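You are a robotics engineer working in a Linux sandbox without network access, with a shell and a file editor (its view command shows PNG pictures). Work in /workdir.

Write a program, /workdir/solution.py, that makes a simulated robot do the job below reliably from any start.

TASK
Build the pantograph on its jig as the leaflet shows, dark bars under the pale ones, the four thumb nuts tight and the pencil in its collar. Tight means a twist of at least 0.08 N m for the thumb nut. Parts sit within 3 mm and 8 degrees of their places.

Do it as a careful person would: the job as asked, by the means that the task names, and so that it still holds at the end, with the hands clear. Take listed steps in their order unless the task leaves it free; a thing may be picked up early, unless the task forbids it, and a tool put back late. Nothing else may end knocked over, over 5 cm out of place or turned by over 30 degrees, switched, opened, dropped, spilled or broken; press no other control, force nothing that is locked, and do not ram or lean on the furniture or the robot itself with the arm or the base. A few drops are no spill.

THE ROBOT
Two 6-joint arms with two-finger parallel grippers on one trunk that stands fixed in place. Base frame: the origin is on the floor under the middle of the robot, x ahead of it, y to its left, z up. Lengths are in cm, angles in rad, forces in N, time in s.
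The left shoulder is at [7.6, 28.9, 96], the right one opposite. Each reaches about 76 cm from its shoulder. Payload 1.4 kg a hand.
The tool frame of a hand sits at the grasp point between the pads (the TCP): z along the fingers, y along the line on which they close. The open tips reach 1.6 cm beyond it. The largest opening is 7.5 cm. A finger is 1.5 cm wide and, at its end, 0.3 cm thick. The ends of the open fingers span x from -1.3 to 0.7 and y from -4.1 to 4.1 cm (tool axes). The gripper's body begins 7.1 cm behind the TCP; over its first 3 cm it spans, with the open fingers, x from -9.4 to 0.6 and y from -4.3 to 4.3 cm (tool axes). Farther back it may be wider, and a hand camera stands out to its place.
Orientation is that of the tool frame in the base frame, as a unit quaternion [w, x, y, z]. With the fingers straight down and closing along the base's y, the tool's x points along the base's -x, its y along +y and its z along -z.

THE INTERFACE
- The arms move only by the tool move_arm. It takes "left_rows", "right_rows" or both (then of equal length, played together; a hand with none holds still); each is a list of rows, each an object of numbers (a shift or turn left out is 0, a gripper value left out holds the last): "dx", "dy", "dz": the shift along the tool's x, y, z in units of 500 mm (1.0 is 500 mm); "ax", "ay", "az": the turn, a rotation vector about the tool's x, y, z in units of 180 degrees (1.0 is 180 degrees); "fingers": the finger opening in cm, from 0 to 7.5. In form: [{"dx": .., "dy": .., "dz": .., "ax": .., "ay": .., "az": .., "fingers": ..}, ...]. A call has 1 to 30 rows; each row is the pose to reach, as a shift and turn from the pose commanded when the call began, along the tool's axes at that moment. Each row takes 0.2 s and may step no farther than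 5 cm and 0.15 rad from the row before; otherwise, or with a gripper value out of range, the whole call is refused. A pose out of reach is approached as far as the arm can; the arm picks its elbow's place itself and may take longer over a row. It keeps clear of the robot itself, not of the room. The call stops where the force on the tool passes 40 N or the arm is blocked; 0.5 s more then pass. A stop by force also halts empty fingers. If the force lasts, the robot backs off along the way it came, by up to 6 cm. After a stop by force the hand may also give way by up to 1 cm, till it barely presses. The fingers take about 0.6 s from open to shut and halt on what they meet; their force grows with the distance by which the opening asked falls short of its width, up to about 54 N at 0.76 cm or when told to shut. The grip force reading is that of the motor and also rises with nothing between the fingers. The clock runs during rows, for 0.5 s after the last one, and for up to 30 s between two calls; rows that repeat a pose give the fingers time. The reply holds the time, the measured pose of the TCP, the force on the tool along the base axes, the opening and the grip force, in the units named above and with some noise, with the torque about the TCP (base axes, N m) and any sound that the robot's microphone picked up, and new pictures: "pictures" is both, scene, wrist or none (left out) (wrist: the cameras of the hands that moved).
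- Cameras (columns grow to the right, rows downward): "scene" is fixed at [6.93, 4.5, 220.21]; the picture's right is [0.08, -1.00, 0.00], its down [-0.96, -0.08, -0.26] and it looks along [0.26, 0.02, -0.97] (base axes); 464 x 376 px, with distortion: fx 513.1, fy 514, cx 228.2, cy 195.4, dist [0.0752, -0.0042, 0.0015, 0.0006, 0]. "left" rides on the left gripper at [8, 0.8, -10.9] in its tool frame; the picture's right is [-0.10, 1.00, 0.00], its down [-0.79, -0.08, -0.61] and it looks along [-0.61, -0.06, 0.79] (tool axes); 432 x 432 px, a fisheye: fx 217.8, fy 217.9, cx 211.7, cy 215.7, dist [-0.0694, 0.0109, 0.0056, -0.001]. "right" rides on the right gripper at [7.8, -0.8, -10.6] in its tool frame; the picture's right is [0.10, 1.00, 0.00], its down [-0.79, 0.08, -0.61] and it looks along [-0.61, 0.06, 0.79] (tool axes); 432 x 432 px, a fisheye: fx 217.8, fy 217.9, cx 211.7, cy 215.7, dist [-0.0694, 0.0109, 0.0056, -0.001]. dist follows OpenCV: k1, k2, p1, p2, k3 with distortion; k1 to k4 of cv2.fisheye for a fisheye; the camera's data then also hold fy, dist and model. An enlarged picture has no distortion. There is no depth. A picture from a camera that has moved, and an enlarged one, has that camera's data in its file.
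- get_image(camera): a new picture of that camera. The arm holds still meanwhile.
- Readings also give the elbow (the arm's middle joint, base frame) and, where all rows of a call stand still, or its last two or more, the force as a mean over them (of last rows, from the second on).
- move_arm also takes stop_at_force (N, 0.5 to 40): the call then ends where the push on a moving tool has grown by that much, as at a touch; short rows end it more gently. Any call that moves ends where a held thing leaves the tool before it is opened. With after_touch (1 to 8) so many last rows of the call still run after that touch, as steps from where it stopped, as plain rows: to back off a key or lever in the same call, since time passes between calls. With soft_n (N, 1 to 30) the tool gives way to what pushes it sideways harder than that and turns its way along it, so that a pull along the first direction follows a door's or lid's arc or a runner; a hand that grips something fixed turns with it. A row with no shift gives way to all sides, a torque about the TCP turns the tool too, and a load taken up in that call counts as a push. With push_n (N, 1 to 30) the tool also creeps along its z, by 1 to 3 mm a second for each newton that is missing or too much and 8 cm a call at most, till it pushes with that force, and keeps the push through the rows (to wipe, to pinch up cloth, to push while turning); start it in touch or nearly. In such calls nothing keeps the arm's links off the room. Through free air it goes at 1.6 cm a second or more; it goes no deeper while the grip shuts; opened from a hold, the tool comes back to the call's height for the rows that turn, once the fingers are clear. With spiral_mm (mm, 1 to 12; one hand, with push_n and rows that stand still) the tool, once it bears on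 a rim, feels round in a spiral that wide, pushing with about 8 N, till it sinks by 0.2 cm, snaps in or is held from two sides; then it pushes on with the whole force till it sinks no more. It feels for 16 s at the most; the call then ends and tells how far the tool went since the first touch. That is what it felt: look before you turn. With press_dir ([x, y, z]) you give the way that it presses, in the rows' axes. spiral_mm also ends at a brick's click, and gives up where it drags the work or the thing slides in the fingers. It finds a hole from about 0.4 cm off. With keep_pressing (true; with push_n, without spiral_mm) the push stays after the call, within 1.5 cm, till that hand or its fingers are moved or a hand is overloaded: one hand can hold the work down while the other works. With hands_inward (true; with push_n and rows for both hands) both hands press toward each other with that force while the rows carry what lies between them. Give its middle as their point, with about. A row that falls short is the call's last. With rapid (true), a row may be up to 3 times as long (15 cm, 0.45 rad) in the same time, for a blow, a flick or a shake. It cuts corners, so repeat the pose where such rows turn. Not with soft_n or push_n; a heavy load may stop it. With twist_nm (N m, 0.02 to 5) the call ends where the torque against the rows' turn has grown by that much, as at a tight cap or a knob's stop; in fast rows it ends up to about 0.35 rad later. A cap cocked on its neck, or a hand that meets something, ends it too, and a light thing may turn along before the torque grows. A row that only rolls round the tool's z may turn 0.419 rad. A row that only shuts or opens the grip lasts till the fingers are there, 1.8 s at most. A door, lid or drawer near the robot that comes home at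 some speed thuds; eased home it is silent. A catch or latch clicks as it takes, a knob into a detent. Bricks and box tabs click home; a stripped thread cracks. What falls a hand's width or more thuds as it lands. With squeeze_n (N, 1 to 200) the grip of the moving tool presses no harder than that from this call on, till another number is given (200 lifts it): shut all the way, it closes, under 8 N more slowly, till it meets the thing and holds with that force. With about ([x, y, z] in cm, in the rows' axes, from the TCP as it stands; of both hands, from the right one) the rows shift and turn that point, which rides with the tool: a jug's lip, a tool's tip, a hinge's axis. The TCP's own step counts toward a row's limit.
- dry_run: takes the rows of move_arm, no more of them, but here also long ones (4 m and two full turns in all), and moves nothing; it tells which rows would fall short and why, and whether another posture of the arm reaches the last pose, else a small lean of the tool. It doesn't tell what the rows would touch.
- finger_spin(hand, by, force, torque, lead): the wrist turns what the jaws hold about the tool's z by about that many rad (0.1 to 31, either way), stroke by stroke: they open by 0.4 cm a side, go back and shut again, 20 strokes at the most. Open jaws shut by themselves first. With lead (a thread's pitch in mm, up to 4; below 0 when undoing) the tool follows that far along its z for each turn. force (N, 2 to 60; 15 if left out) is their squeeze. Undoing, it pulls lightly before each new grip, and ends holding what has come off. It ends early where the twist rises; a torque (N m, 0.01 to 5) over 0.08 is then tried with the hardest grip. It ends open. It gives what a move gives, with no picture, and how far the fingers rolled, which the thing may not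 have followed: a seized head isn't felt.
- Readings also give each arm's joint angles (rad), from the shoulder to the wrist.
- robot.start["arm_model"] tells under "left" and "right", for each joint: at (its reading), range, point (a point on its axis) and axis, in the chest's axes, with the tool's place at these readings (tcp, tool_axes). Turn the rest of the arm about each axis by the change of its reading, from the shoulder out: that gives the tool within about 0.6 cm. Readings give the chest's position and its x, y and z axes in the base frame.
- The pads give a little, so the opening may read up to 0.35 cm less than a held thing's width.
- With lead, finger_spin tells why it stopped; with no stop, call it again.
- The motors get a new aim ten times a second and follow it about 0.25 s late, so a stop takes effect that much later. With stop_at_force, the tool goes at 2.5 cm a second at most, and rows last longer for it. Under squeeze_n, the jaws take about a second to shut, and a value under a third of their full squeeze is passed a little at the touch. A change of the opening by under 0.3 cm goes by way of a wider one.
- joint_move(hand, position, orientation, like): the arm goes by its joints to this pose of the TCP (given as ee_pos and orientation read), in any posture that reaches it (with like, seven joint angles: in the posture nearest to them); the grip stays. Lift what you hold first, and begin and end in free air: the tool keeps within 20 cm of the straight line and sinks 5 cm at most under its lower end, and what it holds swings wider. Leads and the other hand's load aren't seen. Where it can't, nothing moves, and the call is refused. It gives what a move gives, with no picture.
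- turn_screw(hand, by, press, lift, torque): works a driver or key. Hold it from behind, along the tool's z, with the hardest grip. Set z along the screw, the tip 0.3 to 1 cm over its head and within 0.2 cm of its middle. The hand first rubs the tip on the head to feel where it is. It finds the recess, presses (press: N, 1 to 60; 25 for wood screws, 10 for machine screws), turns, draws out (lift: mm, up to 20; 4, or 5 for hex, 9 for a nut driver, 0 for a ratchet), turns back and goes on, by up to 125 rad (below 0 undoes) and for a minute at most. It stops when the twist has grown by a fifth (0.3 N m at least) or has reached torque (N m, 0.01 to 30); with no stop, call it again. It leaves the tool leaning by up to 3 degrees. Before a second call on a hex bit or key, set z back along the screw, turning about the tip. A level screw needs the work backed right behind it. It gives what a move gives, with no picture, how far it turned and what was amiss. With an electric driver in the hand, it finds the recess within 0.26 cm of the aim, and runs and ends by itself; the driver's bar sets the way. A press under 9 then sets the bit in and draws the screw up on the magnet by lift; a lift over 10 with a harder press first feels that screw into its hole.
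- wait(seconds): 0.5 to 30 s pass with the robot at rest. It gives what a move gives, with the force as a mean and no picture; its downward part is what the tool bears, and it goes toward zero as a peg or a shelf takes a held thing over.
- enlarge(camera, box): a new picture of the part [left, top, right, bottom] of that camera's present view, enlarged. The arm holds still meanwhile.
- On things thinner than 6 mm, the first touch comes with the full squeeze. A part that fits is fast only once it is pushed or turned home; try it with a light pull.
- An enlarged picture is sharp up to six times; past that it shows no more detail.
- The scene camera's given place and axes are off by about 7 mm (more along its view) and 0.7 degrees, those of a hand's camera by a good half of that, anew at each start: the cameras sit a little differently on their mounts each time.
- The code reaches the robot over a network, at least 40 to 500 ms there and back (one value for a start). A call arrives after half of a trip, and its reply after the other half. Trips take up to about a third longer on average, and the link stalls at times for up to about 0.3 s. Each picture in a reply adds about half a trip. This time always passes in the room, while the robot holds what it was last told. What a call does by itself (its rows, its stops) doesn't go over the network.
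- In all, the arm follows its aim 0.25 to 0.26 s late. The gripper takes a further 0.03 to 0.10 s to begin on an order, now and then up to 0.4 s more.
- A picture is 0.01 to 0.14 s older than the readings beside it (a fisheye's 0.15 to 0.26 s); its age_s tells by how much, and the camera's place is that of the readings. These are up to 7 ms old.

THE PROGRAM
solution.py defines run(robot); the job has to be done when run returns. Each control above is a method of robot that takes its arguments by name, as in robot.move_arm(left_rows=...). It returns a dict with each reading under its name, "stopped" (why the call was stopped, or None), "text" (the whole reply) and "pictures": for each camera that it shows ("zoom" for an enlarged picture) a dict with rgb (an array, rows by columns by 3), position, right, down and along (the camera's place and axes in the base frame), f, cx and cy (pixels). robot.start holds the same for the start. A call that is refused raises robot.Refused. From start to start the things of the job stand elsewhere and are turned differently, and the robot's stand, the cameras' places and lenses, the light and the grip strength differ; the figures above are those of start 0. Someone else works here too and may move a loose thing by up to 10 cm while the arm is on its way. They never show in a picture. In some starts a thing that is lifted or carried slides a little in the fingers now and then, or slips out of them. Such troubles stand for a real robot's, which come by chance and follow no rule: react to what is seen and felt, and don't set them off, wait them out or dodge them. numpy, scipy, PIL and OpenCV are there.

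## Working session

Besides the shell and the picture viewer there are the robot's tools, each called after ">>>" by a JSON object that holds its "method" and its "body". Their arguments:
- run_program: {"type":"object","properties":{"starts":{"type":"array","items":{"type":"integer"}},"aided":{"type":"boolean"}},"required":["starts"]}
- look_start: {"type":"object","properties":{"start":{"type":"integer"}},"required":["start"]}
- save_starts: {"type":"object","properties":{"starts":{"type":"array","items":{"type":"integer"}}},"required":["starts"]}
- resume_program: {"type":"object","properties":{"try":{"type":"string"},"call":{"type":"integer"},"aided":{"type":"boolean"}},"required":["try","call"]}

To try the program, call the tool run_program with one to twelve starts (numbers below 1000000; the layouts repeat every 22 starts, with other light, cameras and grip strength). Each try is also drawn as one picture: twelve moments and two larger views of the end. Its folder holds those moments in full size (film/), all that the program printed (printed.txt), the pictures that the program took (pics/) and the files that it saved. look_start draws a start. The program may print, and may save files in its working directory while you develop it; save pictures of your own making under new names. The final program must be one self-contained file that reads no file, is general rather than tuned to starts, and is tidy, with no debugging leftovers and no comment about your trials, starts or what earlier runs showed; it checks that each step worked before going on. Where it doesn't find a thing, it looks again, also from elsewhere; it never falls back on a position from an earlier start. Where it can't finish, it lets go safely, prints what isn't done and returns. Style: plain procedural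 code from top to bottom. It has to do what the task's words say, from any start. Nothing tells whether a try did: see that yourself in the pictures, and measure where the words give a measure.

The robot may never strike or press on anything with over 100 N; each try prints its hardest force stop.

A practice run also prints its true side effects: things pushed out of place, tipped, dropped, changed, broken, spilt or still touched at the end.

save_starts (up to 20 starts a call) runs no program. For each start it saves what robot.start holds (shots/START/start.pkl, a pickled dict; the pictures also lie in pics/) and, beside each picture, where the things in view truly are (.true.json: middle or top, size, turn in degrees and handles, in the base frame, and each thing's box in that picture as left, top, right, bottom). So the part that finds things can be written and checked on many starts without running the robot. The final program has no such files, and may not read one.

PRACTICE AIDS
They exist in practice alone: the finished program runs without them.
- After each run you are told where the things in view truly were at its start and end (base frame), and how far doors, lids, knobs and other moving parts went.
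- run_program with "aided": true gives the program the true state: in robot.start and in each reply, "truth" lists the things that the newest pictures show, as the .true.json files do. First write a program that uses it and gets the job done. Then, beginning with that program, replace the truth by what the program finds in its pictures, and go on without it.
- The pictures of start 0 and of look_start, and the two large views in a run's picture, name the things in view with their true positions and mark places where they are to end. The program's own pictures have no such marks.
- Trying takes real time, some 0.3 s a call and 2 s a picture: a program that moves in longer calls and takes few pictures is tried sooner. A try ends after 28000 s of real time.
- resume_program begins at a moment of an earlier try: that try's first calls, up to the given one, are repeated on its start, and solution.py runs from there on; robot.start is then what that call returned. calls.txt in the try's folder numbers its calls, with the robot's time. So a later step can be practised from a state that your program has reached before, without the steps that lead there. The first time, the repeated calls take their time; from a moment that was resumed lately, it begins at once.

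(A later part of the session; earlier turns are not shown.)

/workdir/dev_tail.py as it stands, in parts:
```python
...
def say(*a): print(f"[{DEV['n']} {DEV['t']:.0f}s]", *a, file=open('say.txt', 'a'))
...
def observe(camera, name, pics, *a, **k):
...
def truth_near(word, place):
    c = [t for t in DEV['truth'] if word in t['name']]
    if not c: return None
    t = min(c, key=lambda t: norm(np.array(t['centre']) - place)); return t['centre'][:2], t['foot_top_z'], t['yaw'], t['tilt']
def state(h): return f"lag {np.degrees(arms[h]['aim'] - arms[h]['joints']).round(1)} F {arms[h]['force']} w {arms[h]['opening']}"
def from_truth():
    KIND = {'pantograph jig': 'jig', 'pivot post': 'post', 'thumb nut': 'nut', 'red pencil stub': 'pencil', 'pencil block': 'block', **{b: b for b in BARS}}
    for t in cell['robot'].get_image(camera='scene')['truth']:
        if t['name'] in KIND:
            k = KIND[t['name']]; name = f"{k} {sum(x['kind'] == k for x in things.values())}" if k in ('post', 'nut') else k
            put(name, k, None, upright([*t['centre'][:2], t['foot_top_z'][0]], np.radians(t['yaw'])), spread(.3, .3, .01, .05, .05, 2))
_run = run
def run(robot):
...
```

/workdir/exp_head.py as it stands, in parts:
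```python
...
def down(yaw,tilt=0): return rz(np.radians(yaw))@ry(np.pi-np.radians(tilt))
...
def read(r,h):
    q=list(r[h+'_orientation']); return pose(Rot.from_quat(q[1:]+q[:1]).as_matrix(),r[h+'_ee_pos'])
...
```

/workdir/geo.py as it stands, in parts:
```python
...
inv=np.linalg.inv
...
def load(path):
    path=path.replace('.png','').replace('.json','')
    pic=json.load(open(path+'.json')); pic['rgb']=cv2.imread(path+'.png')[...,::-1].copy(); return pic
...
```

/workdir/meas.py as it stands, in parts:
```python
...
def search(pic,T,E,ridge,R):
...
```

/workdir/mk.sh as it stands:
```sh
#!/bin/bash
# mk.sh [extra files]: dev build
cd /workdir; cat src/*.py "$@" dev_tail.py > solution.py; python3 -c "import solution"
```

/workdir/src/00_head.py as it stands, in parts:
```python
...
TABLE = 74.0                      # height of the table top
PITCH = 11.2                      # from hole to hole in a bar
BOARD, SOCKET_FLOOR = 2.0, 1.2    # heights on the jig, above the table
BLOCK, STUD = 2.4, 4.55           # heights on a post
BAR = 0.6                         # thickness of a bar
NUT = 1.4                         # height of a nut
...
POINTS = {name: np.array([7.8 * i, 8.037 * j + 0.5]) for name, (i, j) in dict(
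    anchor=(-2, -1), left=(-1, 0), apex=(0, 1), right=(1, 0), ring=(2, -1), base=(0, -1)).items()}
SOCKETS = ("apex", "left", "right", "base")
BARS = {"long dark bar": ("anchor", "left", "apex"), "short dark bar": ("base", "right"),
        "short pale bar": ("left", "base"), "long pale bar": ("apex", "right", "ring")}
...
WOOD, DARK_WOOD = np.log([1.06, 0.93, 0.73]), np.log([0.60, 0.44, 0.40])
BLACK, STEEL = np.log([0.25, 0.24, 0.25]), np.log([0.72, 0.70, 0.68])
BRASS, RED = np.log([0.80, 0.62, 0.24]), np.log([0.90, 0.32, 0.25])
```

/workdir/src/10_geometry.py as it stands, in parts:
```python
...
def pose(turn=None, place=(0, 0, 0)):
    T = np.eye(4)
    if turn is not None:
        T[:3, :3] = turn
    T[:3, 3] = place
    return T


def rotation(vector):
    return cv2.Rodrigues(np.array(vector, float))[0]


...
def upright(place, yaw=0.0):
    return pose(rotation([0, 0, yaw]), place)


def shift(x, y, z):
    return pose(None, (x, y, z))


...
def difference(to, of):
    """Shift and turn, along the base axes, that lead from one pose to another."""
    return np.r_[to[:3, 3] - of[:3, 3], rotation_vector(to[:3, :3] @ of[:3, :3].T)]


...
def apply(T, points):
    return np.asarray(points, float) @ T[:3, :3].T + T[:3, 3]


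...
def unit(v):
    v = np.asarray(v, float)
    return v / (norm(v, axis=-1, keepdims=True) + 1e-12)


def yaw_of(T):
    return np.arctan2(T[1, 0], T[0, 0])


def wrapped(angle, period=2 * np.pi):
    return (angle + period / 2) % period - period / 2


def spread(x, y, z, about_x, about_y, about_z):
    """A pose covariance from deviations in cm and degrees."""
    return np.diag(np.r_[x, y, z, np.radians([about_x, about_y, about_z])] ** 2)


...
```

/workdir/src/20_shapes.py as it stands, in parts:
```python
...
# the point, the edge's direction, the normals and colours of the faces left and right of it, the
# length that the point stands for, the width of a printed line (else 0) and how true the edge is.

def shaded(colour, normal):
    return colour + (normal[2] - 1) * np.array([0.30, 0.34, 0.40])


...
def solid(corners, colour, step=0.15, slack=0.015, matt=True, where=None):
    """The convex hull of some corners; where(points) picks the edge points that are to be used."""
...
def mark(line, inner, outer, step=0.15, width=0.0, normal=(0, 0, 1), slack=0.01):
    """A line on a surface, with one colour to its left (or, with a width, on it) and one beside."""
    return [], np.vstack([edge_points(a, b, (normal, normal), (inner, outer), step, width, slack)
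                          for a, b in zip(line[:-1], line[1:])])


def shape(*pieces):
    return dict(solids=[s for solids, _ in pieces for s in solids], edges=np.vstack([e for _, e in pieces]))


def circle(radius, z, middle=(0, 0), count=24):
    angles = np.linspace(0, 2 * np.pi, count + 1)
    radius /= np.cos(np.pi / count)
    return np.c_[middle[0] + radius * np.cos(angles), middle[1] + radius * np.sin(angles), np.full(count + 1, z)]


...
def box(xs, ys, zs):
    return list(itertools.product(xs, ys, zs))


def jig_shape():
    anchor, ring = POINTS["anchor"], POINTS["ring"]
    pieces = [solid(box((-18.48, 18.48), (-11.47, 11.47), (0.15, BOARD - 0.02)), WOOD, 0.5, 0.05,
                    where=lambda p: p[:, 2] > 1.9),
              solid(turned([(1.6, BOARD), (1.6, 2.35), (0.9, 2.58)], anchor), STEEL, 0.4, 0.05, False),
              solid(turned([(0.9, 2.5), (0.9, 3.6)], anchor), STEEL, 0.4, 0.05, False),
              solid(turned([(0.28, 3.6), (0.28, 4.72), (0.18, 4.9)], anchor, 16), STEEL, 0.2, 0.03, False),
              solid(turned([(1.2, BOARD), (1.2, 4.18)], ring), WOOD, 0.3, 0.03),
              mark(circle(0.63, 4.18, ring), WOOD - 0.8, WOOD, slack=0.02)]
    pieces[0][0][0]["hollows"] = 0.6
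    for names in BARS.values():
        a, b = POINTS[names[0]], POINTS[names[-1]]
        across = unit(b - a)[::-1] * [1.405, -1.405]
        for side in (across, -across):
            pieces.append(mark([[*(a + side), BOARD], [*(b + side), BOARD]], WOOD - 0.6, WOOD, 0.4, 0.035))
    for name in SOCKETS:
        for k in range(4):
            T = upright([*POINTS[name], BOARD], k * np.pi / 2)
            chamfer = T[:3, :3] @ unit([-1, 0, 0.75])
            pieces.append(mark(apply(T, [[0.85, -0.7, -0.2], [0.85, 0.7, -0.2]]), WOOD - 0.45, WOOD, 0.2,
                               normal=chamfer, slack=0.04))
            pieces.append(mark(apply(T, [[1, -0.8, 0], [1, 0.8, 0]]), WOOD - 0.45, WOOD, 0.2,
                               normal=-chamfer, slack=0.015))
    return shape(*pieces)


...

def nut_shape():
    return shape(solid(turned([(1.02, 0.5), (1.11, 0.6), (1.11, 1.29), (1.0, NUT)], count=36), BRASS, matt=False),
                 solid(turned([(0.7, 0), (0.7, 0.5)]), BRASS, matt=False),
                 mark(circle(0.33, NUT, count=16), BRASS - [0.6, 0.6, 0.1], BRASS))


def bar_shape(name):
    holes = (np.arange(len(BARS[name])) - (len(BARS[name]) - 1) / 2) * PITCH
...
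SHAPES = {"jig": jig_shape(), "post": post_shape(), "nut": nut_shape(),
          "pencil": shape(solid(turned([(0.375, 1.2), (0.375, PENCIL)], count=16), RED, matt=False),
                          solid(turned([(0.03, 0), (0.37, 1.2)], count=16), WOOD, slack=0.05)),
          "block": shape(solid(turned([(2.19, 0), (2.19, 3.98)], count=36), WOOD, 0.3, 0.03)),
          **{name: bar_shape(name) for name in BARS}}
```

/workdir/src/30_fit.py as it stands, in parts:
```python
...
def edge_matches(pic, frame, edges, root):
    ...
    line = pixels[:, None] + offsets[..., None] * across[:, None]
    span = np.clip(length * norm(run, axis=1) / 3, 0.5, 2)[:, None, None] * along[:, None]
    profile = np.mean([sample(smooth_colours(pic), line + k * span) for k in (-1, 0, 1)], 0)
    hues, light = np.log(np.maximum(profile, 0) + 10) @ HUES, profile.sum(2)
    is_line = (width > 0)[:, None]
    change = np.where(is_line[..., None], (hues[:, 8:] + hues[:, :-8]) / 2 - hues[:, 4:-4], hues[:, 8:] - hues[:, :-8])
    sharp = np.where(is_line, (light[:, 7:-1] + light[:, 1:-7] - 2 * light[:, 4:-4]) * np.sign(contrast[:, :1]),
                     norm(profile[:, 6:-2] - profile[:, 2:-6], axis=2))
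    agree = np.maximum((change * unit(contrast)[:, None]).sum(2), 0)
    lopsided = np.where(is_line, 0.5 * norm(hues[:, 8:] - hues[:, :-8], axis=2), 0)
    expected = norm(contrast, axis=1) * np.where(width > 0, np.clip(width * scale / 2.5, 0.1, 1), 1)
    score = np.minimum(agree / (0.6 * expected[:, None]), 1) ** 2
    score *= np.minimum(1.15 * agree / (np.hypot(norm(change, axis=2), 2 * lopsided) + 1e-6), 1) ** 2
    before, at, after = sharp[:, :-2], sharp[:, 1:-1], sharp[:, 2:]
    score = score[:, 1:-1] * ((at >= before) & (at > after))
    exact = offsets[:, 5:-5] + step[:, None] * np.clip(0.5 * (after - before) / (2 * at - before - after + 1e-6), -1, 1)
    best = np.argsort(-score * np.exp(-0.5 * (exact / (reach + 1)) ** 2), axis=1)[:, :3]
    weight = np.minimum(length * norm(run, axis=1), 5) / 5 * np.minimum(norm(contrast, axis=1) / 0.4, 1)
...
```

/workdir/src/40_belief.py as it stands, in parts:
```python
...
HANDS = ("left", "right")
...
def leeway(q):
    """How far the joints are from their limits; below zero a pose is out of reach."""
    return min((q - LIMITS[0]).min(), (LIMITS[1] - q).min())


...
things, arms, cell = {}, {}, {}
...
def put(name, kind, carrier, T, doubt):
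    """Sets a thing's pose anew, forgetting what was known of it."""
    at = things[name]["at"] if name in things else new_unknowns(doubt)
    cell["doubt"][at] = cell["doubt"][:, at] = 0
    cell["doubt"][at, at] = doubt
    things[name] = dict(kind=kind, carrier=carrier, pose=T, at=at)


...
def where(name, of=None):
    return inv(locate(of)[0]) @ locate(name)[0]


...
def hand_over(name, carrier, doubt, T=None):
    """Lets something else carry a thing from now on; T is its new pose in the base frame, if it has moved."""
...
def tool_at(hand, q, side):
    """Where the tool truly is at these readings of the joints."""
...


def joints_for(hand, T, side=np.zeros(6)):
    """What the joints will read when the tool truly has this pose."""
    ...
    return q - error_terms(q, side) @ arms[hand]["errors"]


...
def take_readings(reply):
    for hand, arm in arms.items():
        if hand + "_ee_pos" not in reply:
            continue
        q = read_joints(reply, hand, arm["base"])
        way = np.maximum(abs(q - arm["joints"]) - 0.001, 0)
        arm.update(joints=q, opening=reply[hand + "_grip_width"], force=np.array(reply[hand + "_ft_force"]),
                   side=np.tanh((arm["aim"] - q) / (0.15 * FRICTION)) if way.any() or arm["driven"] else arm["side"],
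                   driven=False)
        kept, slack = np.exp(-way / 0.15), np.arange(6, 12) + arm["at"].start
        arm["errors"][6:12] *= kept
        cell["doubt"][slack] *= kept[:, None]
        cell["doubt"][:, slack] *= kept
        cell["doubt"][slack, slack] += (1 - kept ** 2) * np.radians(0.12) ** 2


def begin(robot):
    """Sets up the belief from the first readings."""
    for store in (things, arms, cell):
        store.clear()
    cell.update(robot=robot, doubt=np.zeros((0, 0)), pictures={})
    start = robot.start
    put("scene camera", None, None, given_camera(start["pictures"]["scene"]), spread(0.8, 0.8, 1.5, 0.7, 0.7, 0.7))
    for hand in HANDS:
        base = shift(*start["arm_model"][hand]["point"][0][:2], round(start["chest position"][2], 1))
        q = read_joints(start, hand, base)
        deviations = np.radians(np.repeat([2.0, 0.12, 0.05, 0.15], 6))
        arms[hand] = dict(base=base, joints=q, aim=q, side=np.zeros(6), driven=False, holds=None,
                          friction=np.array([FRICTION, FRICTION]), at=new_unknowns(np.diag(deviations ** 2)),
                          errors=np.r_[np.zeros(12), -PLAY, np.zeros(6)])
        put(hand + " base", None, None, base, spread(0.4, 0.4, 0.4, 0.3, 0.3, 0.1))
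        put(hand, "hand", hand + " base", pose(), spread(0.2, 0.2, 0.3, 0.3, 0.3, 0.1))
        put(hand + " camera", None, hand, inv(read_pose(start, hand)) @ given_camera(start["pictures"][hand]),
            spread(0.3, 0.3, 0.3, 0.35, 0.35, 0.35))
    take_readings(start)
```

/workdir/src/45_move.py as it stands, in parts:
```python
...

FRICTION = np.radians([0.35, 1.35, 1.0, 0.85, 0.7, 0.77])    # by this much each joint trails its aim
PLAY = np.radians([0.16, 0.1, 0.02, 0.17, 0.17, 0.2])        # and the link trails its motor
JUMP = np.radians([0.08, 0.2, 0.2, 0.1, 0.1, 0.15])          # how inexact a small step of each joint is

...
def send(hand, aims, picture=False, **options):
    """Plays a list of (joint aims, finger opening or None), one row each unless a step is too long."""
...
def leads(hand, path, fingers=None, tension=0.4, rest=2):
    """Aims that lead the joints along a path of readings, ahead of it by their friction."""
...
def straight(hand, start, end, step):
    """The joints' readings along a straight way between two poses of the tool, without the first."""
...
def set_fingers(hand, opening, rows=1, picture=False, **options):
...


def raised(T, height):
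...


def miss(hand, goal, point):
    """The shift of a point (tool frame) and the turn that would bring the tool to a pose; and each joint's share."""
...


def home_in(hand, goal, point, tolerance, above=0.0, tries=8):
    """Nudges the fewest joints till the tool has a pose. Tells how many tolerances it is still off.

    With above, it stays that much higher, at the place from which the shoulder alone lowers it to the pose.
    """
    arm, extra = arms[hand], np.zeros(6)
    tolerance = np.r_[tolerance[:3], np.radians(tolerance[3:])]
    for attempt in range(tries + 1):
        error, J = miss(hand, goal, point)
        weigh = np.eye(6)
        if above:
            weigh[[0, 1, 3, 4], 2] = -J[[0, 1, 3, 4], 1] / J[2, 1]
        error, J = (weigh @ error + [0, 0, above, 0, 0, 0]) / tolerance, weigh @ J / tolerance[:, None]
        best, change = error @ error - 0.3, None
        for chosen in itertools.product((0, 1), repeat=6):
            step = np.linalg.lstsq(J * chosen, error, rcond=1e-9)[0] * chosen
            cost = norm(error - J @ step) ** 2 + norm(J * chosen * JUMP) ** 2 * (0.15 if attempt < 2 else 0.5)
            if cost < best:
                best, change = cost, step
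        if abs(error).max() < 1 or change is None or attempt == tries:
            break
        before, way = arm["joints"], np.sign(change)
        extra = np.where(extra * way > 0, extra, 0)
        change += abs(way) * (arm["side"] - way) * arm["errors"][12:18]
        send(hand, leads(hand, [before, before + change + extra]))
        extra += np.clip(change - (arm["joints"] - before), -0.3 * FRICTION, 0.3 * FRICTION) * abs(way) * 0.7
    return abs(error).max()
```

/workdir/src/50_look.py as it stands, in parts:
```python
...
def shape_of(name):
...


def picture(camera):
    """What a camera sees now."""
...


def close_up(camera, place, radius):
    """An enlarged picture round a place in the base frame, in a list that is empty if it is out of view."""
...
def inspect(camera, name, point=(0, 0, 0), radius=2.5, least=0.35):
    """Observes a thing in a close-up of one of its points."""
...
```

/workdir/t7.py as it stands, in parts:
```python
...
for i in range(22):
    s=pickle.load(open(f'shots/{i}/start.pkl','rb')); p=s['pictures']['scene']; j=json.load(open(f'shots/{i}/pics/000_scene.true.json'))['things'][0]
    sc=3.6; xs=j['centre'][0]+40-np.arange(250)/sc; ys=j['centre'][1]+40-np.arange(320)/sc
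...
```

View /workdir/tmp/a.png

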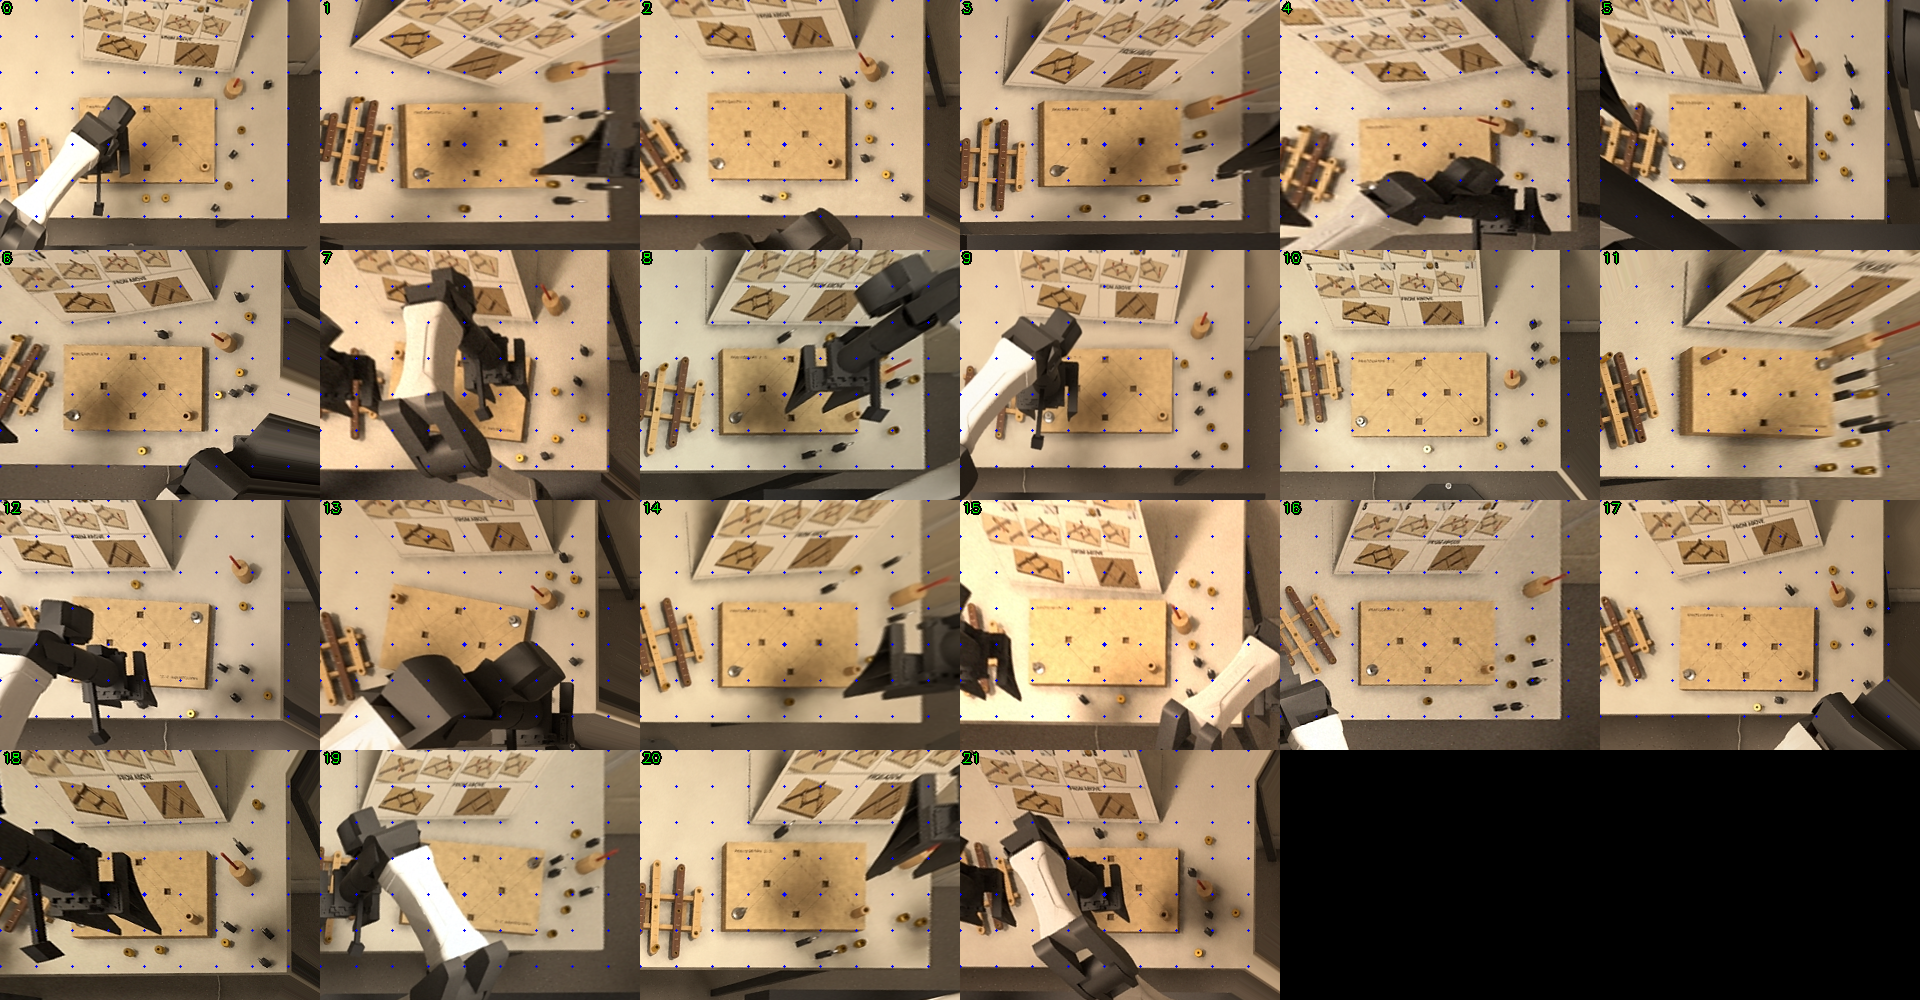

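```bash
cd /workdir; cat > ed.py <<'EOF'
def sub(path,*pairs):
    s=open(path).read()
    for a,b in zip(pairs[::2],pairs[1::2]):
        assert s.count(a)==1,(s.count(a),a)
        s=s.replace(a,b)
    open(path,'w').write(s)
def fn(path,name,new):
    """replace a top-level function"""
    import re
    s=open(path).read(); m=re.search(r'^def '+name+r'\(.*?(?=^\n\n\S|\Z)',s,re.S|re.M); assert m,name
    s=s[:m.start()]+(new.strip('\n')+'\n' if new else '')+s[m.end()+(0 if new else 2):]; open(path,'w').write(s)
EOF
python3 - <<'EOF'
from ed import *
sub('src/00_head.py','''BRASS, RED = np.log([0.80, 0.62, 0.24]), np.log([0.90, 0.32, 0.25])
''','''BRASS, RED = np.log([0.80, 0.62, 0.24]), np.log([0.90, 0.32, 0.25])
''')
sub('src/20_shapes.py',
'''# length that the point stands for, the width of a printed line (else 0) and how true the edge is.
''','''# length that the point stands for, the width of a printed line (else 0) and how true the edge is.

CREASE = -1.0    # the width of an edge whose sides differ by the light alone, in no known way

''',
'''        for side in (across, -across):
            pieces.append(mark([[*(a + side), BOARD], [*(b + side), BOARD]], WOOD - 0.6, WOOD, 0.4, 0.035))
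''','''        for side in (across, -across):
            pieces.append(mark([[*(a + side), BOARD], [*(b + side), BOARD]], WOOD - 0.6, WOOD, 0.4, 0.035))
''')
fn('src/20_shapes.py','nut_shape','''
def nut_shape():
    return shape(solid(turned([(1.0, 0.5), (1.09, 0.6), (1.09, 1.29), (1.0, NUT)], count=36), BRASS, 0.2, 0.035, False),
                 solid(turned([(0.7, 0), (0.7, 0.5)]), BRASS, 0.2, 0.03, False),
                 mark(circle(1.0, NUT, count=36), BRASS - 0.2, BRASS, width=CREASE),
                 mark(circle(0.33, NUT), BRASS - 0.2, BRASS, width=CREASE, slack=0.005))
''')
sub('src/30_fit.py','''    agree = np.maximum((change * unit(contrast)[:, None]).sum(2), 0)
''','''    agree = np.where((width == CREASE)[:, None], norm(change, axis=2),
                     np.maximum((change * unit(contrast)[:, None]).sum(2), 0))
''')
sub('src/40_belief.py','spread(0.3, 0.3, 0.3, 0.35, 0.35, 0.35)','spread(0.35, 0.35, 0.5, 0.35, 0.35, 0.35)',
 'friction=np.array([FRICTION, FRICTION])','friction=FRICTION * [[1, 0.8, 1, 1, 1, 1], [1, 1.3, 1, 1, 1, 1]]',
 'np.radians(0.12) ** 2','np.radians(0.15) ** 2','[2.0, 0.12, 0.05, 0.15]','[2.0, 0.15, 0.05, 0.15]')
sub('src/45_move.py','[0.08, 0.2, 0.2, 0.1, 0.1, 0.15])          #','[0.12, 0.3, 0.3, 0.12, 0.1, 0.15])         #',
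'np.radians([0.35, 1.35, 1.0, 0.85, 0.7, 0.77])    #','np.radians([0.38, 1.4, 1.0, 0.85, 0.72, 0.8])    #')
fn('src/45_move.py','leads','''
def follow(hand, path, fingers=None, picture=False, touching=False, **options):
    """Leads the joints along a path of readings, aiming ahead of it by their friction.

    In free air, what they fall short at the end tells the friction for the next time.
    """
    arm, aims = arms[hand], []
    side = np.sign(arm["side"])
    for last, q in zip(path, path[1:]):
        moves = abs(q - last) > 3e-4
        turns = moves & (np.sign(q - last) != side)
        side = np.where(moves, np.sign(q - last), side)
        friction = side * np.where(side > 0, *arm["friction"])
        if not aims or (abs(q - last) * turns).max() > 0.01:
            aims.append((last + friction * np.where(moves, 0.85, 0.4), fingers))
        aims.append((q + friction * np.where(moves, 1, 0.4), fingers))
    reply = send(hand, aims + aims[-1:] * 2 + [(path[-1] + 0.4 * friction, fingers)], picture, **options)
    if not touching:
        short = np.clip(side * moves * (path[-1] - arm["joints"]), -0.015, 0.015)
        arm["friction"] = np.clip(arm["friction"] + 0.6 * short * [side > 0, side < 0], 0.3 * FRICTION, 2 * FRICTION)
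    return reply
''')
fn('src/45_move.py','glide','''
def glide(hand, *poses, step=1.5, **options):
    """Moves the tool through some poses on straight lines."""
    path = [arms[hand]["joints"]]
    for start, end in zip((where(hand),) + poses, poses):
        path += straight(hand, start, end, step)
    return follow(hand, path, **options)
''')
sub('src/45_move.py','    arm, extra = arms[hand], np.zeros(6)\n','    arm = arms[hand]\n',
'''        before, way = arm["joints"], np.sign(change)
        extra = np.where(extra * way > 0, extra, 0)
        change += abs(way) * (arm["side"] - way) * arm["errors"][12:18]
        send(hand, leads(hand, [before, before + change + extra]))
        extra += np.clip(change - (arm["joints"] - before), -0.3 * FRICTION, 0.3 * FRICTION) * abs(way) * 0.7
''','''        change += (change != 0) * (arm["side"] - np.sign(change)) * arm["errors"][12:18]
        follow(hand, [arm["joints"], arm["joints"] + change])
''','(0.15 if attempt < 2 else 0.5)','0.4')
EOF
cat > src/60_plan.py <<'EOF'


# ---------------------------------------------------------------- planning

GRID, CORNER, CELLS = 0.25, np.array([0.0, -90.0]), (400, 760)    # a map of the table, seen from above
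WIDTHS = {"post": 1.6, "nut": 2.2, "pencil": 0.75, **dict.fromkeys(BARS, 2.0)}
TILTS = np.radians([0, 8, 16, 22, 28, 33, 38, 42, 46, -15])


def map_cells(points):
    return tuple(np.clip(np.round((points[..., :2] - CORNER) / GRID), 0, np.subtract(CELLS, 1)).astype(int).T)


def relief(without, margin, farthest=0.0):
    """The heights of all that stands about, widened by a margin; the leaflet is a slope behind the work."""
    bodies = [apply(where(name), body["corners"]) for name, thing in things.items()
              if thing["kind"] in SHAPES and name not in without and thing["carrier"] not in arms
              for body in SHAPES[thing["kind"]]["solids"]]
    heights = np.full(CELLS, TABLE, np.float32)
    for corners in sorted(bodies, key=lambda corners: corners[:, 2].max()):
        cv2.fillConvexPoly(heights, cv2.convexHull(np.array(map_cells(corners), np.int32).T[:, ::-1]), corners[:, 2].max())
    heights = cv2.dilate(heights, cv2.getStructuringElement(cv2.MORPH_ELLIPSE, (2 * round(margin / GRID) + 1,) * 2))
    foot = max(where("jig")[0, 3] + 15, farthest + 2.5)
    return np.maximum(heights, TABLE + 2.5 * (CORNER[0] + GRID * np.arange(CELLS[0]) - foot)[:, None])


@functools.cache
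def hand_points(opening):
    """Points on the fingers, and a little outside the gripper's body and its camera."""
    points = [(x, side * (opening / 2 + y), z) for side in (-1, 1) for z in np.arange(1.55, -6.5, -0.5)
              for x in np.linspace(0.55 + 0.1 * (1.55 - z), -0.75 - 1.15 * (1.55 - z), int(7 - 2 * z))
              for y in (0, 0.25 + 0.3 * (1.55 - z))]
    points += box(np.arange(-10, 1.6, 0.7), np.arange(-5.25, 5.3, 0.7), [-5.8])
    points += box(np.arange(1.5, 7, 0.7), np.arange(-2.1, 2.2, 0.7), [-9.5])
    points += box(np.arange(7, 10.6, 0.7), np.arange(-2.1, 2.2, 0.7), [-9.8, -13])
    points = np.array(points + box([-12, -4], [-4, 4], [-14, -22]))
    return points[points[:, 0] + points[:, 2] < np.where(points[:, 2] < -9, -0.6, 9)]


def headroom(points, heights):
    return (points[:, 2] - heights[map_cells(points)]).min()


def pinch(tip, yaw, tilt):
    """The tool's pose with the fingertips at a place, leaning back by tilt from straight down."""
    x = -0.1 + 0.65 * np.clip(tilt / 0.7, -1, 1)
    lowest = ((0.55 if tilt > 0 else -0.75) - x) * np.sin(tilt)
    return upright(np.add(tip, [0, 0, lowest]), yaw) @ pose(rotation([0, np.pi - tilt, 0])) @ shift(-x, 0, -1.6)


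def backed(hand, T, height, back=None):
    """A pose raised, and drawn a little toward the arm's base."""
    away = T[:2, 3] - arms[hand]["base"][:2, 3]
    back = height * np.clip((norm(away) - 35) / 80, 0, 0.3) if back is None else back
    return shift(*(-back * unit(away)), height) @ T


def turns_of(kind):
    """The turns that leave a part looking the same."""
    count = {"post": 4, "nut": 24, "pencil": 24, "long pale bar": 1}.get(kind, 2)
    return [upright((0, 0, 0), 2 * np.pi * k / count) for k in range(count)]


def grips_of(kind):
    """Poses of the tool in a part's frame, each with a cost."""
    if kind in BARS:
        places = (0, -2.5, 2.5) if "short" in kind else (-8.4, -5.6, -2.8, 2.8, 5.6, 8.4)
        return [(pinch((x, 0, 0.06), yaw, tilt), 3 * tilt ** 2 + 0.02 * x * x)
                for x in places for yaw in ((0, np.pi) if kind == "long pale bar" else (0,)) for tilt in TILTS]
    height = {"post": 1.25, "nut": 0.35, "pencil": 6.0}[kind]
    tilts = np.r_[TILTS, np.radians([52, 58])] if kind == "pencil" else TILTS
    return [(pinch((0, 0, height), 0, tilt), 3 * tilt ** 2) for tilt in tilts]


def stance_cost(hand, T, opening, maps):
    """How awkward a pose of the tool is; endless if it is out of reach or the hand would hit something."""
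    if norm(T[:2, 3] - arms[hand]["base"][:2, 3]) > 76:
        return np.inf
    q = joints_for(hand, T)
    if leeway(q) < 0:
        return np.inf
    spare = min(leeway(q), leeway(joints_for(hand, backed(hand, T, 8))))
    points = apply(T, hand_points(opening))
    if spare < 0 or headroom(points, maps[0]) < -0.05:
        return np.inf
    return (0.4 * q[5] ** 2 + 1.5 * (q[4] - np.pi / 2) ** 2 + 20 * max(0.3 - spare, 0) ** 2
            + 1.5 * (headroom(points, maps[1]) < -0.05))


def surroundings(name, T):
    return [relief([name], margin, T[0, 3]) for margin in (0.25, 1.0)]


def best_stance(hand, kind, T, grip, maps):
    """The cost of holding a part in a pose with a grip, and the turn of the part that suits best."""
    return min(((stance_cost(hand, T @ turn @ grip, WIDTHS[kind] + 1.4, maps), turn) for turn in turns_of(kind)),
               key=lambda option: option[0])


def stances(name, T, maps):
    """For each hand and grip, how a part in a pose is best held."""
    kind = things[name]["kind"]
    return [best_stance(hand, kind, T, grip, maps) for hand in HANDS for grip, _ in grips_of(kind)]


def carry_plan(name, at_start, at_end, goal):
    """The cheapest way to take a part with one hand from one of its stances to the other."""
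    options = itertools.product(HANDS, grips_of(things[name]["kind"]))
    return min((dict(cost=cost + a + b, hand=hand, grip=first @ grip, goal=goal @ second @ inv(first))
                for (hand, (grip, cost)), (a, first), (b, second) in zip(options, at_start, at_end)),
               key=lambda plan: plan["cost"])


def resting_places(name):
    """Poses in which a part can be laid on the bare table or board, the handiest for both arms first."""
    kind, heights = things[name]["kind"], relief([name], 1.5)
    bare = cv2.erode(cell["bare"], np.ones((9, 9))) > 0
    outline = SHAPES[kind]["edges"][::5, :3]
    to_jig, places = inv(where("jig")), []
    yaws = np.radians(np.arange(0, 360 / len(turns_of(kind)), 15))
    for x, y, yaw in itertools.product(np.arange(20, 52), np.arange(-36, 37, 2), yaws):
        points = apply(upright((x, y, 0), yaw), outline)
        under = map_cells(points)
        on_board = (abs(apply(to_jig, points)[:, :2]) < [17, 10]).all()
        sockets = apply(inv(to_jig), [[*POINTS[socket], 0] for socket in SOCKETS])
        if on_board and norm(sockets[:, None, :2] - points[:, :2], axis=2).min() < 2.5:
            continue
        level = TABLE + BOARD * on_board
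        if heights[under].max() < level + 0.1 and (on_board or bare[under].all()):
            places.append((np.hypot(x - 6, abs(y) + 30) + 6 * abs(np.cos(yaw)) * (kind in BARS), upright((x, y, level), yaw)))
    return [T for _, T in sorted(places, key=lambda place: place[0])]


def plan_move(name, goal):
    """How to bring a part to its goal or, if no hand can do that alone, to a place on the way."""
    at_start = stances(name, where(name), surroundings(name, where(name)))
    at_goal = stances(name, goal, surroundings(name, goal))
    best = dict(carry_plan(name, at_start, at_goal, goal), final=True)
    if best["cost"] < 7 or not np.isfinite(min(cost for cost, _ in at_start)):
        return best
    maps, tried = surroundings(name, pose()), []
    for T in resting_places(name):
        if any(norm(difference(T, other) * [1, 1, 1, 8, 8, 8]) < 3 for other in tried):
            continue
        tried.append(T)
        between = stances(name, T, maps)
        first = carry_plan(name, at_start, between, T)
        first["cost"] += carry_plan(name, between, at_goal, goal)["cost"] + 2
        if first["cost"] < best["cost"]:
            best = dict(first, final=False)
        if len(tried) >= (10 if np.isfinite(best["cost"]) else 60):
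            break
    return best


def travel(hand, T, fingers=None):
    """Takes the tool to a pose in free air, no higher over the things between than is safe."""
    arm, start = arms[hand], where(hand)
    points = hand_points(4.0)
    if arm["holds"]:
        points = np.r_[points, apply(where(arm["holds"], hand), shape_of(arm["holds"])["edges"][::3, :3])]
    heights = relief([], 2.0, max(apply(U, points[points[:, 2] > 0])[:, 0].max() for U in (start, T)))
    routes = []
    for rise, back in itertools.product((0, 2, 4, 7, 10, 14), (0, 2, 6, 12)):
        top = max(start[2, 3], T[2, 3]) + rise
        vias = [backed(hand, U, top - U[2, 3], back * (norm(U[:2, 3] - arm["base"][:2, 3]) > 30 + back)) for U in (start, T)]
        a, b = (joints_for(hand, via) for via in vias)
        swing = list(np.linspace(a, b, 2 + int(abs(b - a).max() / 0.08)))
        room = min(headroom(apply(tool_at(hand, q, np.zeros(6)), points), heights) for q in swing)
        cost = rise + 0.5 * back + 100 * max(1.5 - room, 0) + 1e4 * max(-min(leeway(a), leeway(b)), 0)
        routes.append((cost, vias, swing))
    _, vias, swing = min(routes, key=lambda route: route[0])
    path = [arm["joints"]]
    for q in straight(hand, start, vias[0], 3) + swing[1:-1] + straight(hand, vias[1], vias[1], 3) + straight(hand, vias[1], T, 3):
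        if abs(q - path[-1]).max() > 0.01:
            path.append(q)
    follow(hand, path + [joints_for(hand, T)] * (len(path) == 1), fingers, picture=True)


def park(hand):
    """Moves a hand up and out to its own side."""
    side = 1 if hand == "left" else -1
    T = pinch(arms[hand]["base"][:3, 3] + [18, 10 * side, -2], 0.4 * side, 0)
    if norm(difference(T, where(hand))[:3]) > 3:
        travel(hand, T)


def other(hand):
    return HANDS[1 - HANDS.index(hand)]
EOF
cat > src/70_work.py <<'EOF'


# ---------------------------------------------------------------- picking and placing

def middle_of(name):
    return (0, 0, {"post": 2.2, "nut": 0.8, "pencil": 5.0}.get(things[name]["kind"], BAR))


def look_at(hand, name):
    """Observes a part from where the hand is. Gives the share of its edges that were met."""
    kind = things[name]["kind"]
    if kind in BARS:
        near = np.clip(where(hand, name)[0, 3], -PITCH, PITCH) * (len(BARS[kind]) > 2)
        return observe(hand, name, [picture(hand)] + close_up(hand, apply(where(name), (near, 0, BAR)), 8))
    return inspect(hand, name, middle_of(name), {"post": 3.0, "nut": 2.4, "pencil": 5.5}[kind])


def look_at_jig(hand, point=None):
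    pics = [] if point is None else close_up(hand, apply(where("jig"), [*POINTS[point], BOARD]), 3.5)
    return observe(hand, "jig", [picture(hand)] + pics)


def pick(hand, name, grip):
    kind = things[name]["kind"]
    park(other(hand))
    top = {"post": 3.6, "pencil": 3.0}.get(kind, 2.2)
    travel(hand, backed(hand, where(name) @ grip, 8), WIDTHS[kind] + 1.6)
    look_at_jig(hand)
    look_at(hand, name)
    glide(hand, raised(where(name) @ grip, top))
    look_at(hand, name)
    glide(hand, raised(where(name) @ grip, 0.1), step=0.7)
    look_at(hand, name)
    home_in(hand, where(name) @ grip, (0, 0, 1.2), (0.15, 0.15, 0.12, 2, 2, 3), tries=4)
    set_fingers(hand, 0, 2, squeeze_n=200)
    hand_over(name, hand, spread(0.15, 0.2, 0.04, 1.5, 1, 2))
    arms[hand]["holds"] = name
    glide(hand, raised(where(hand), 5 if kind == "pencil" else 3), step=1.0)
    look_at(hand, name)


def lower_by_shoulder(hand, depth):
    _, J = miss(hand, where(hand), (0, 0, 1))
    q = arms[hand]["joints"]
    follow(hand, list(np.linspace(q, q - np.eye(6)[1] * depth / J[2, 1], 4)), touching=True)


def let_go(hand, name, carrier, T):
    set_fingers(hand, WIDTHS[things[name]["kind"]] + 1.4)
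    hand_over(name, carrier, spread(0.08, 0.08, 0.05, 1, 1, 1.5), T)
    arms[hand]["holds"] = None
    glide(hand, raised(where(hand), 2), backed(hand, where(hand), 5), picture=True)
    look_at_jig(hand)
    return look_at(hand, name)


def lay_down(hand, name, goal):
    travel(hand, backed(hand, goal @ where(hand, name), 4))
    look_at_jig(hand)
    look_at(hand, name)
    glide(hand, raised(goal @ where(hand, name), 1.0))
    glide(hand, raised(goal @ where(hand, name), -0.3), step=0.4, touching=True)
    let_go(hand, name, None, upright([*where(name)[:2, 3], goal[2, 3]], yaw_of(where(name))))


def stud_top(point):
    return apply(where(cell["posts"][point]), (0, 0, STUD))


def entry(name, points, seat):
    """The pose of a part where it just begins to go into its seat (a pose on the jig), or over its studs."""
    kind, T = things[name]["kind"], where("jig") @ seat
    if kind == "post":
        return raised(T, BOARD - SOCKET_FLOOR - 0.1)
    if kind == "pencil":
        return pose(T[:3, :3], apply(where("long pale bar"), (PITCH, 0, 1.5)))
    tops = np.array([stud_top(point) for point in points if point in SOCKETS])
    places = apply(where("jig"), [[*POINTS[point], 0] for point in points if point in SOCKETS])
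    a, b = tops[-1] - tops[0], places[-1] - places[0]
    turn = np.arctan2(np.cross(b, a)[2], a @ b)
    return upright(tops.mean(0) - [0, 0, 0.05], turn) @ shift(*-places.mean(0)[:2], -T[2, 3]) @ T


def insert(hand, name, points, seat):
    kind = things[name]["kind"]
    tolerance = {"post": (0.07, 0.07, 0.15, 1.5, 1.5, 2), "nut": (0.05, 0.05, 0.15, 1.5, 1.5, 20),
                 "pencil": (0.1, 0.1, 0.2, 1, 1, 20)}.get(kind, (0.05, 0.05, 0.15, 1.0, 1.0, 0.45))
    studs = [point for point in points if point in SOCKETS]
    point = np.r_[apply(inv(seat), [*np.mean([POINTS[p] for p in studs or points], 0), 0])[:2], 0]
    above = 0.9 if kind == "pencil" else 0.35

    def goal():
        return entry(name, points, seat) @ where(hand, name)

    def look(closely):
        look_at_jig(hand, points[0] if kind == "post" else None)
        if closely:
            for target in ["long pale bar"] if kind == "pencil" else [] if kind == "post" else [cell["posts"][p] for p in studs]:
                look_at(hand, target)
            look_at(hand, name)

    travel(hand, backed(hand, goal(), 3.5))
    look(True)
    glide(hand, raised(goal(), above + 1.0))
    glide(hand, raised(goal(), above + 0.1), step=0.5, picture=True)
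    look(True)
    for _ in range(3):
        before = arms[hand]["aim"]
        home_in(hand, goal(), apply(where(name, hand), point), tolerance, above, 5)
        if before is arms[hand]["aim"]:
            break
        look(False)
    gap = apply(where(name), point)[2] - entry(name, points, seat)[2, 3]
    lower_by_shoulder(hand, gap + 0.25)
    depth = entry(name, points, seat)[2, 3] - (where("jig") @ seat)[2, 3]
    say('lowered', difference(where(name), entry(name, points, seat)), state(hand))
    glide(hand, raised(goal(), -depth - 0.4), step=0.3, touching=True, picture=True)
    look_at_jig(hand)
    say('seated', name, difference(where(name), where("jig") @ seat), state(hand), truth_near(kind, where(name)[:3, 3]))


# ---------------------------------------------------------------- the nuts

def stroke_plan(name, post):
    """The hand, its tilt and the first and last yaw of the longest stroke that it can turn a nut by."""
    place = where(name)[:3, 3]
    maps = [relief([name, post], 0.5)] * 2
    strokes = []
    for hand, tilt in itertools.product(HANDS, TILTS):
        away = place[:2] - arms[hand]["base"][:2, 3]
        yaws = np.arctan2(away[1], away[0]) + np.radians(np.arange(120, -121, -4))
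        poses = [pinch([*place[:2], TABLE + 5.15], yaw, tilt) for yaw in yaws]
        free = [np.isfinite(stance_cost(hand, T, 4.4, maps)) and leeway(joints_for(hand, T) - [0, 0, 0.05, 0, 0, 0]) > 0.05
                for T in poses]
        for usable, run in itertools.groupby(zip(free, yaws), lambda pair: pair[0]):
            run = [yaw for _, yaw in run]
            if usable:
                strokes.append(((run[0] - run[-1]) * (1 - 0.8 * abs(tilt)), hand, tilt, run[0], run[-1]))
    return max(strokes)[1:]


def screw(name, point):
    post = cell["posts"][point]
    hand, tilt, first, last = stroke_plan(name, post)
    say('strokes', hand, np.degrees([tilt, first, last]))
    park(other(hand))

    def at(yaw, height=0.0):
        return pinch(where(name)[:3, 3] + [0, 0, 0.35 + height], yaw, tilt)

    travel(hand, backed(hand, at(first), 4), 4.4)
    look_at_jig(hand)
    look_at(hand, name)
    glide(hand, at(first, 1.5), at(first, 0.1), step=0.8)
    count = 2 + int((first - last) / 0.095)
    turned = 0
    while turned < 47:
        look_at_jig(hand)
        look_at(hand, name)
        say('nut', round(turned, 1), where(name, 'jig')[2, 3], truth_near('nut', where(name)[:3, 3]), truth_near('post', where(name)[:3, 3]))
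        home_in(hand, at(first), (0, 0, 1.2), (0.2, 0.2, 0.18, 2.5, 2.5, 20), tries=3)
        set_fingers(hand, 0, squeeze_n=12)
        r = glide(hand, *[at(yaw, -0.15 - (first - yaw) / 63) for yaw in np.linspace(first, last, count)[1:]], touching=True, picture=True)
        say('turned', difference(where(hand), at(last)).round(2), state(hand), r[hand + '_ft_torque'], r[hand + '_finger_force'], truth_near('post', where(name)[:3, 3]), [l for l in r['text'].split('\n') if 'sound' in l])
        turned += first - last
        set_fingers(hand, 4.4)
        hand_over(name, "jig", spread(0.05, 0.05, 0.03, 0.5, 0.5, 0), raised(where(name), -(first - last) / 63))
        glide(hand, *[at(yaw, min(0.3, first - yaw)) for yaw in np.linspace(last, first, count)[1:]], picture=True)
    glide(hand, backed(hand, where(hand), 5))
EOF
cat > src/90_run.py <<'EOF'


# ---------------------------------------------------------------- the job

def seat_of(kind, points):
    """A part's place on the jig; for a nut, where it rests on its thread."""
    a, b = POINTS[points[0]], POINTS[points[-1]]
    block = SOCKET_FLOOR + BLOCK
    height = {"post": SOCKET_FLOOR, "nut": 5.4, "pencil": BOARD + 0.5}.get(kind, block + BAR * ("pale" in kind))
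    return upright([*(a + b) / 2, height], np.arctan2(*(b - a)[::-1]))


def mount(kind, points):
    seat = seat_of(kind, points)
    for _ in range(3):
        loose = [name for name, thing in things.items() if thing["kind"] == kind and thing["carrier"] is None]
        plan, name = min(((plan_move(name, where("jig") @ seat), name) for name in loose), key=lambda p: p[0]["cost"])
        hand = plan["hand"]
        say('PLAN', name, points, hand, round(plan['cost'], 1), plan['final'], 'tilt', np.degrees(np.arccos(-plan['grip'][2, 2])).round(), plan['grip'][:3, 3], plan['goal'][:3, 3])
        if not np.isfinite(plan["cost"]):
            return None
        pick(hand, name, plan["grip"])
        if plan["final"]:
            seat = upright(seat[:3, 3], yaw_of(seat) + min((yaw_of(turn) for turn in turns_of(kind)), key=lambda a: abs(wrapped(yaw_of(where("jig") @ seat) + a - yaw_of(plan["goal"])))))
            insert(hand, name, points, seat)
            let_go(hand, name, "jig", where("jig") @ seat)
            say('placed', name, difference(where(name), where("jig") @ seat), truth_near(kind, where(name)[:3, 3]))
            return name
        lay_down(hand, name, plan["goal"])


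def calibrate(hand):
    park(other(hand))
    middle = where("jig")[:3, 3]
    away = middle[:2] - arms[hand]["base"][:2, 3]
    for reach, height, yaw, opening in ((-14, 18, 0, 6.0), (-8, 13, 0.7, 3.0), (-12, 12, -0.7, 4.5)):
        place = arms[hand]["base"][:2, 3] + unit(away) * min(norm(away) + reach, 56 + reach)
        travel(hand, pinch([*place, TABLE + height], np.arctan2(away[1], away[0]) + yaw, 0.2), opening)
        inspect(hand, hand, (0, 0, -1), 2.5 + opening / 2)
        look_at_jig(hand)


def run(robot):
    begin(robot)
    for hand in HANDS:
        side = 1 if hand == "left" else -1
        glide(hand, pinch(arms[hand]["base"][:3, 3] + [18, 10 * side, -2], 0.4 * side, 0), step=4)
    from_truth()
    for hand in HANDS:
        calibrate(hand)
    cell["posts"] = {}
    for point in SOCKETS:
        cell["posts"][point] = mount("post", (point,))
    for kind, points in BARS.items():
        mount(kind, points)
    for point in SOCKETS[::3]:
        screw(mount("nut", (point,)), point)
    mount("pencil", ("ring",))
    for hand in HANDS:
        park(hand)
EOF
python3 - <<'EOF'
from ed import *
sub('dev_tail.py','''    for t in cell['robot'].get_image(camera='scene')['truth']:
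''','''    tr = cell['robot'].get_image(camera='scene')['truth']; j = [t for t in tr if 'jig' in t['name']][0]['centre']
    X, Y = np.meshgrid(CORNER[0] + GRID * np.arange(CELLS[0]), CORNER[1] + GRID * np.arange(CELLS[1]), indexing='ij')
    bare = (X > j[0] - 19.5 + 4 * (abs(j[0] - 46.7) < .1)) & (Y > j[1] - 37) & (Y < j[1] + 48)
    for t in tr:
        if t['name'] == 'bar rest': bare &= ~(abs(apply(inv(upright(t['centre'], np.radians(t['yaw']))), np.dstack([X, Y, X]))[..., :2]) < [9.5, 4.6]).all(2)
    cell['bare'] = bare.astype(np.uint8)
    for t in tr:
        if t['name'] == 'red pencil stub': put('block', 'block', None, upright([*t['centre'][:2], 74]), spread(.3, .3, .01, .05, .05, 2))
''')
EOF
cat > t8.py <<'EOF'
# offline planning over layouts
from lib import *
import lib,sys
src=open('dev_tail.py').read(); exec(src[src.index('def from_truth'):src.index('_run = run')],lib.__dict__)
for i in map(int,sys.argv[1:]):
    class R:
        start=pickle.load(open(f'shots/{i}/start.pkl','rb'))
        def get_image(camera): return dict(truth=json.load(open(f'shots/{i}/pics/000_scene.true.json'))['things'])
    begin(R); lib.from_truth(); out=[]; t0=time.time()
    for kind,points in [('post',(p,)) for p in SOCKETS]+list(BARS.items())+[('nut',(p,)) for p in SOCKETS]+[('pencil',('ring',))]:
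        seat=seat_of(kind,points); s=''
        for _ in range(3):
            loose=[n for n,t in things.items() if t['kind']==kind and t['carrier'] is None]
            if not loose: s='none'; break
            plan,name=min(((plan_move(n,where('jig')@seat),n) for n in loose),key=lambda p:p[0]['cost'])
            s+=f"{plan['hand'][0].upper()}{np.degrees(np.arccos(-plan['grip'][2,2])):.0f}:{plan['cost']:.0f}"+('' if plan['final'] else '>')
            hand_over(name,'jig' if plan['final'] else None,np.zeros((6,6)),plan['goal'])
            if plan['final']: break
        if kind=='post': cell.setdefault('posts',{})[points[0]]=name
        if kind=='nut' and loose:
            try: h,t,a,b=stroke_plan(name,cell['posts'][points[0]]); s+=f"[{h[0]}{np.degrees(t):.0f},{np.degrees(a-b):.0f}]"
            except ValueError: s+='[none]'
        out.append(s)
    print(i,' '.join(out[:4]),'|',' '.join(out[4:8]),'|',' '.join(out[8:12]),'|',out[12],f'{time.time()-t0:.0f}s',flush=True)
EOF
./mk.sh; (timeout 500 python3 t8.py 0 2 5 7 11 > tmp/p1.txt 2>&1 &  timeout 500 python3 t8.py 1 15 18 12 > tmp/p2.txt 2>&1; wait); cat tmp/p1.txt tmp/p2.txt
```

```text
0 R22:1 R16:1 R8:0 R28:1 | L8:0 L8:0 L0:1 L0:3>R8:0 | R22:0[r28,120] L8:0[l8,224] R8:0[r0,232] R8:0[r0,232] | R22:0 9s
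2 R28:1 R16:0 R8:0 R46:3 | R28:2 R33:2 R28:1 L0:4>R8:1 | R28:1[r38,104] R16:0[r16,144] R16:0[r8,224] R33:1[r0,232] | R58:3 7s
5 L8:0 L0:0 L33:1 R46:3 | L0:1 L16:1 L0:0 L16:6 | L16:0[l8,224] L8:0[l0,232] L8:0[l0,232] L22:0[l0,232] | L38:1 8s
7 R0:0 R0:0 R22:1 R28:1 | L8:0 L8:0 L15:3 L0:1 | R0:0[r0,232] R0:0[r0,232] L16:0[l0,232] R16:0[r8,224] | R38:1 7s
11 R8:0 R8:1 R38:2 R38:2 | L22:1 L16:1 L8:3>R22:1 L16:1 | R16:0[r8,224] R16:0[r8,208] R33:1[l8,192] L42:2[r42,88] | R58:3 7s
1 R16:0 R8:0 R0:0 R0:0 | L0:0 L8:0 L0:1 L0:3>R0:0 | R16:0[r16,168] R16:0[l0,232] R8:0[r0,232] R0:0[r0,232] | R22:0 10s
15 L38:2 L16:0 R28:1 R28:1 | L16:1 L16:0 L16:1 L8:4>R22:1 | L38:1[l46,88] R46:3[l16,144] R28:1[r38,112] R46:3[l8,224] | R28:1 16s
18 R33:2 R28:1 R8:0 R33:3 | L8:0 L16:1 L16:2 L8:3>R16:1 | R33:1[r38,96] L16:0[l16,160] R16:0[r8,224] L0:inf[r0,232] | R16:0 8s
12 R0:0 R0:0 R8:0 R16:0 | R33:2 L38:2 R28:1 R28:2 | R0:0[r0,232] R8:0[r0,232] R22:1[r8,224] R33:1[r16,144] | R46:2 6s
```

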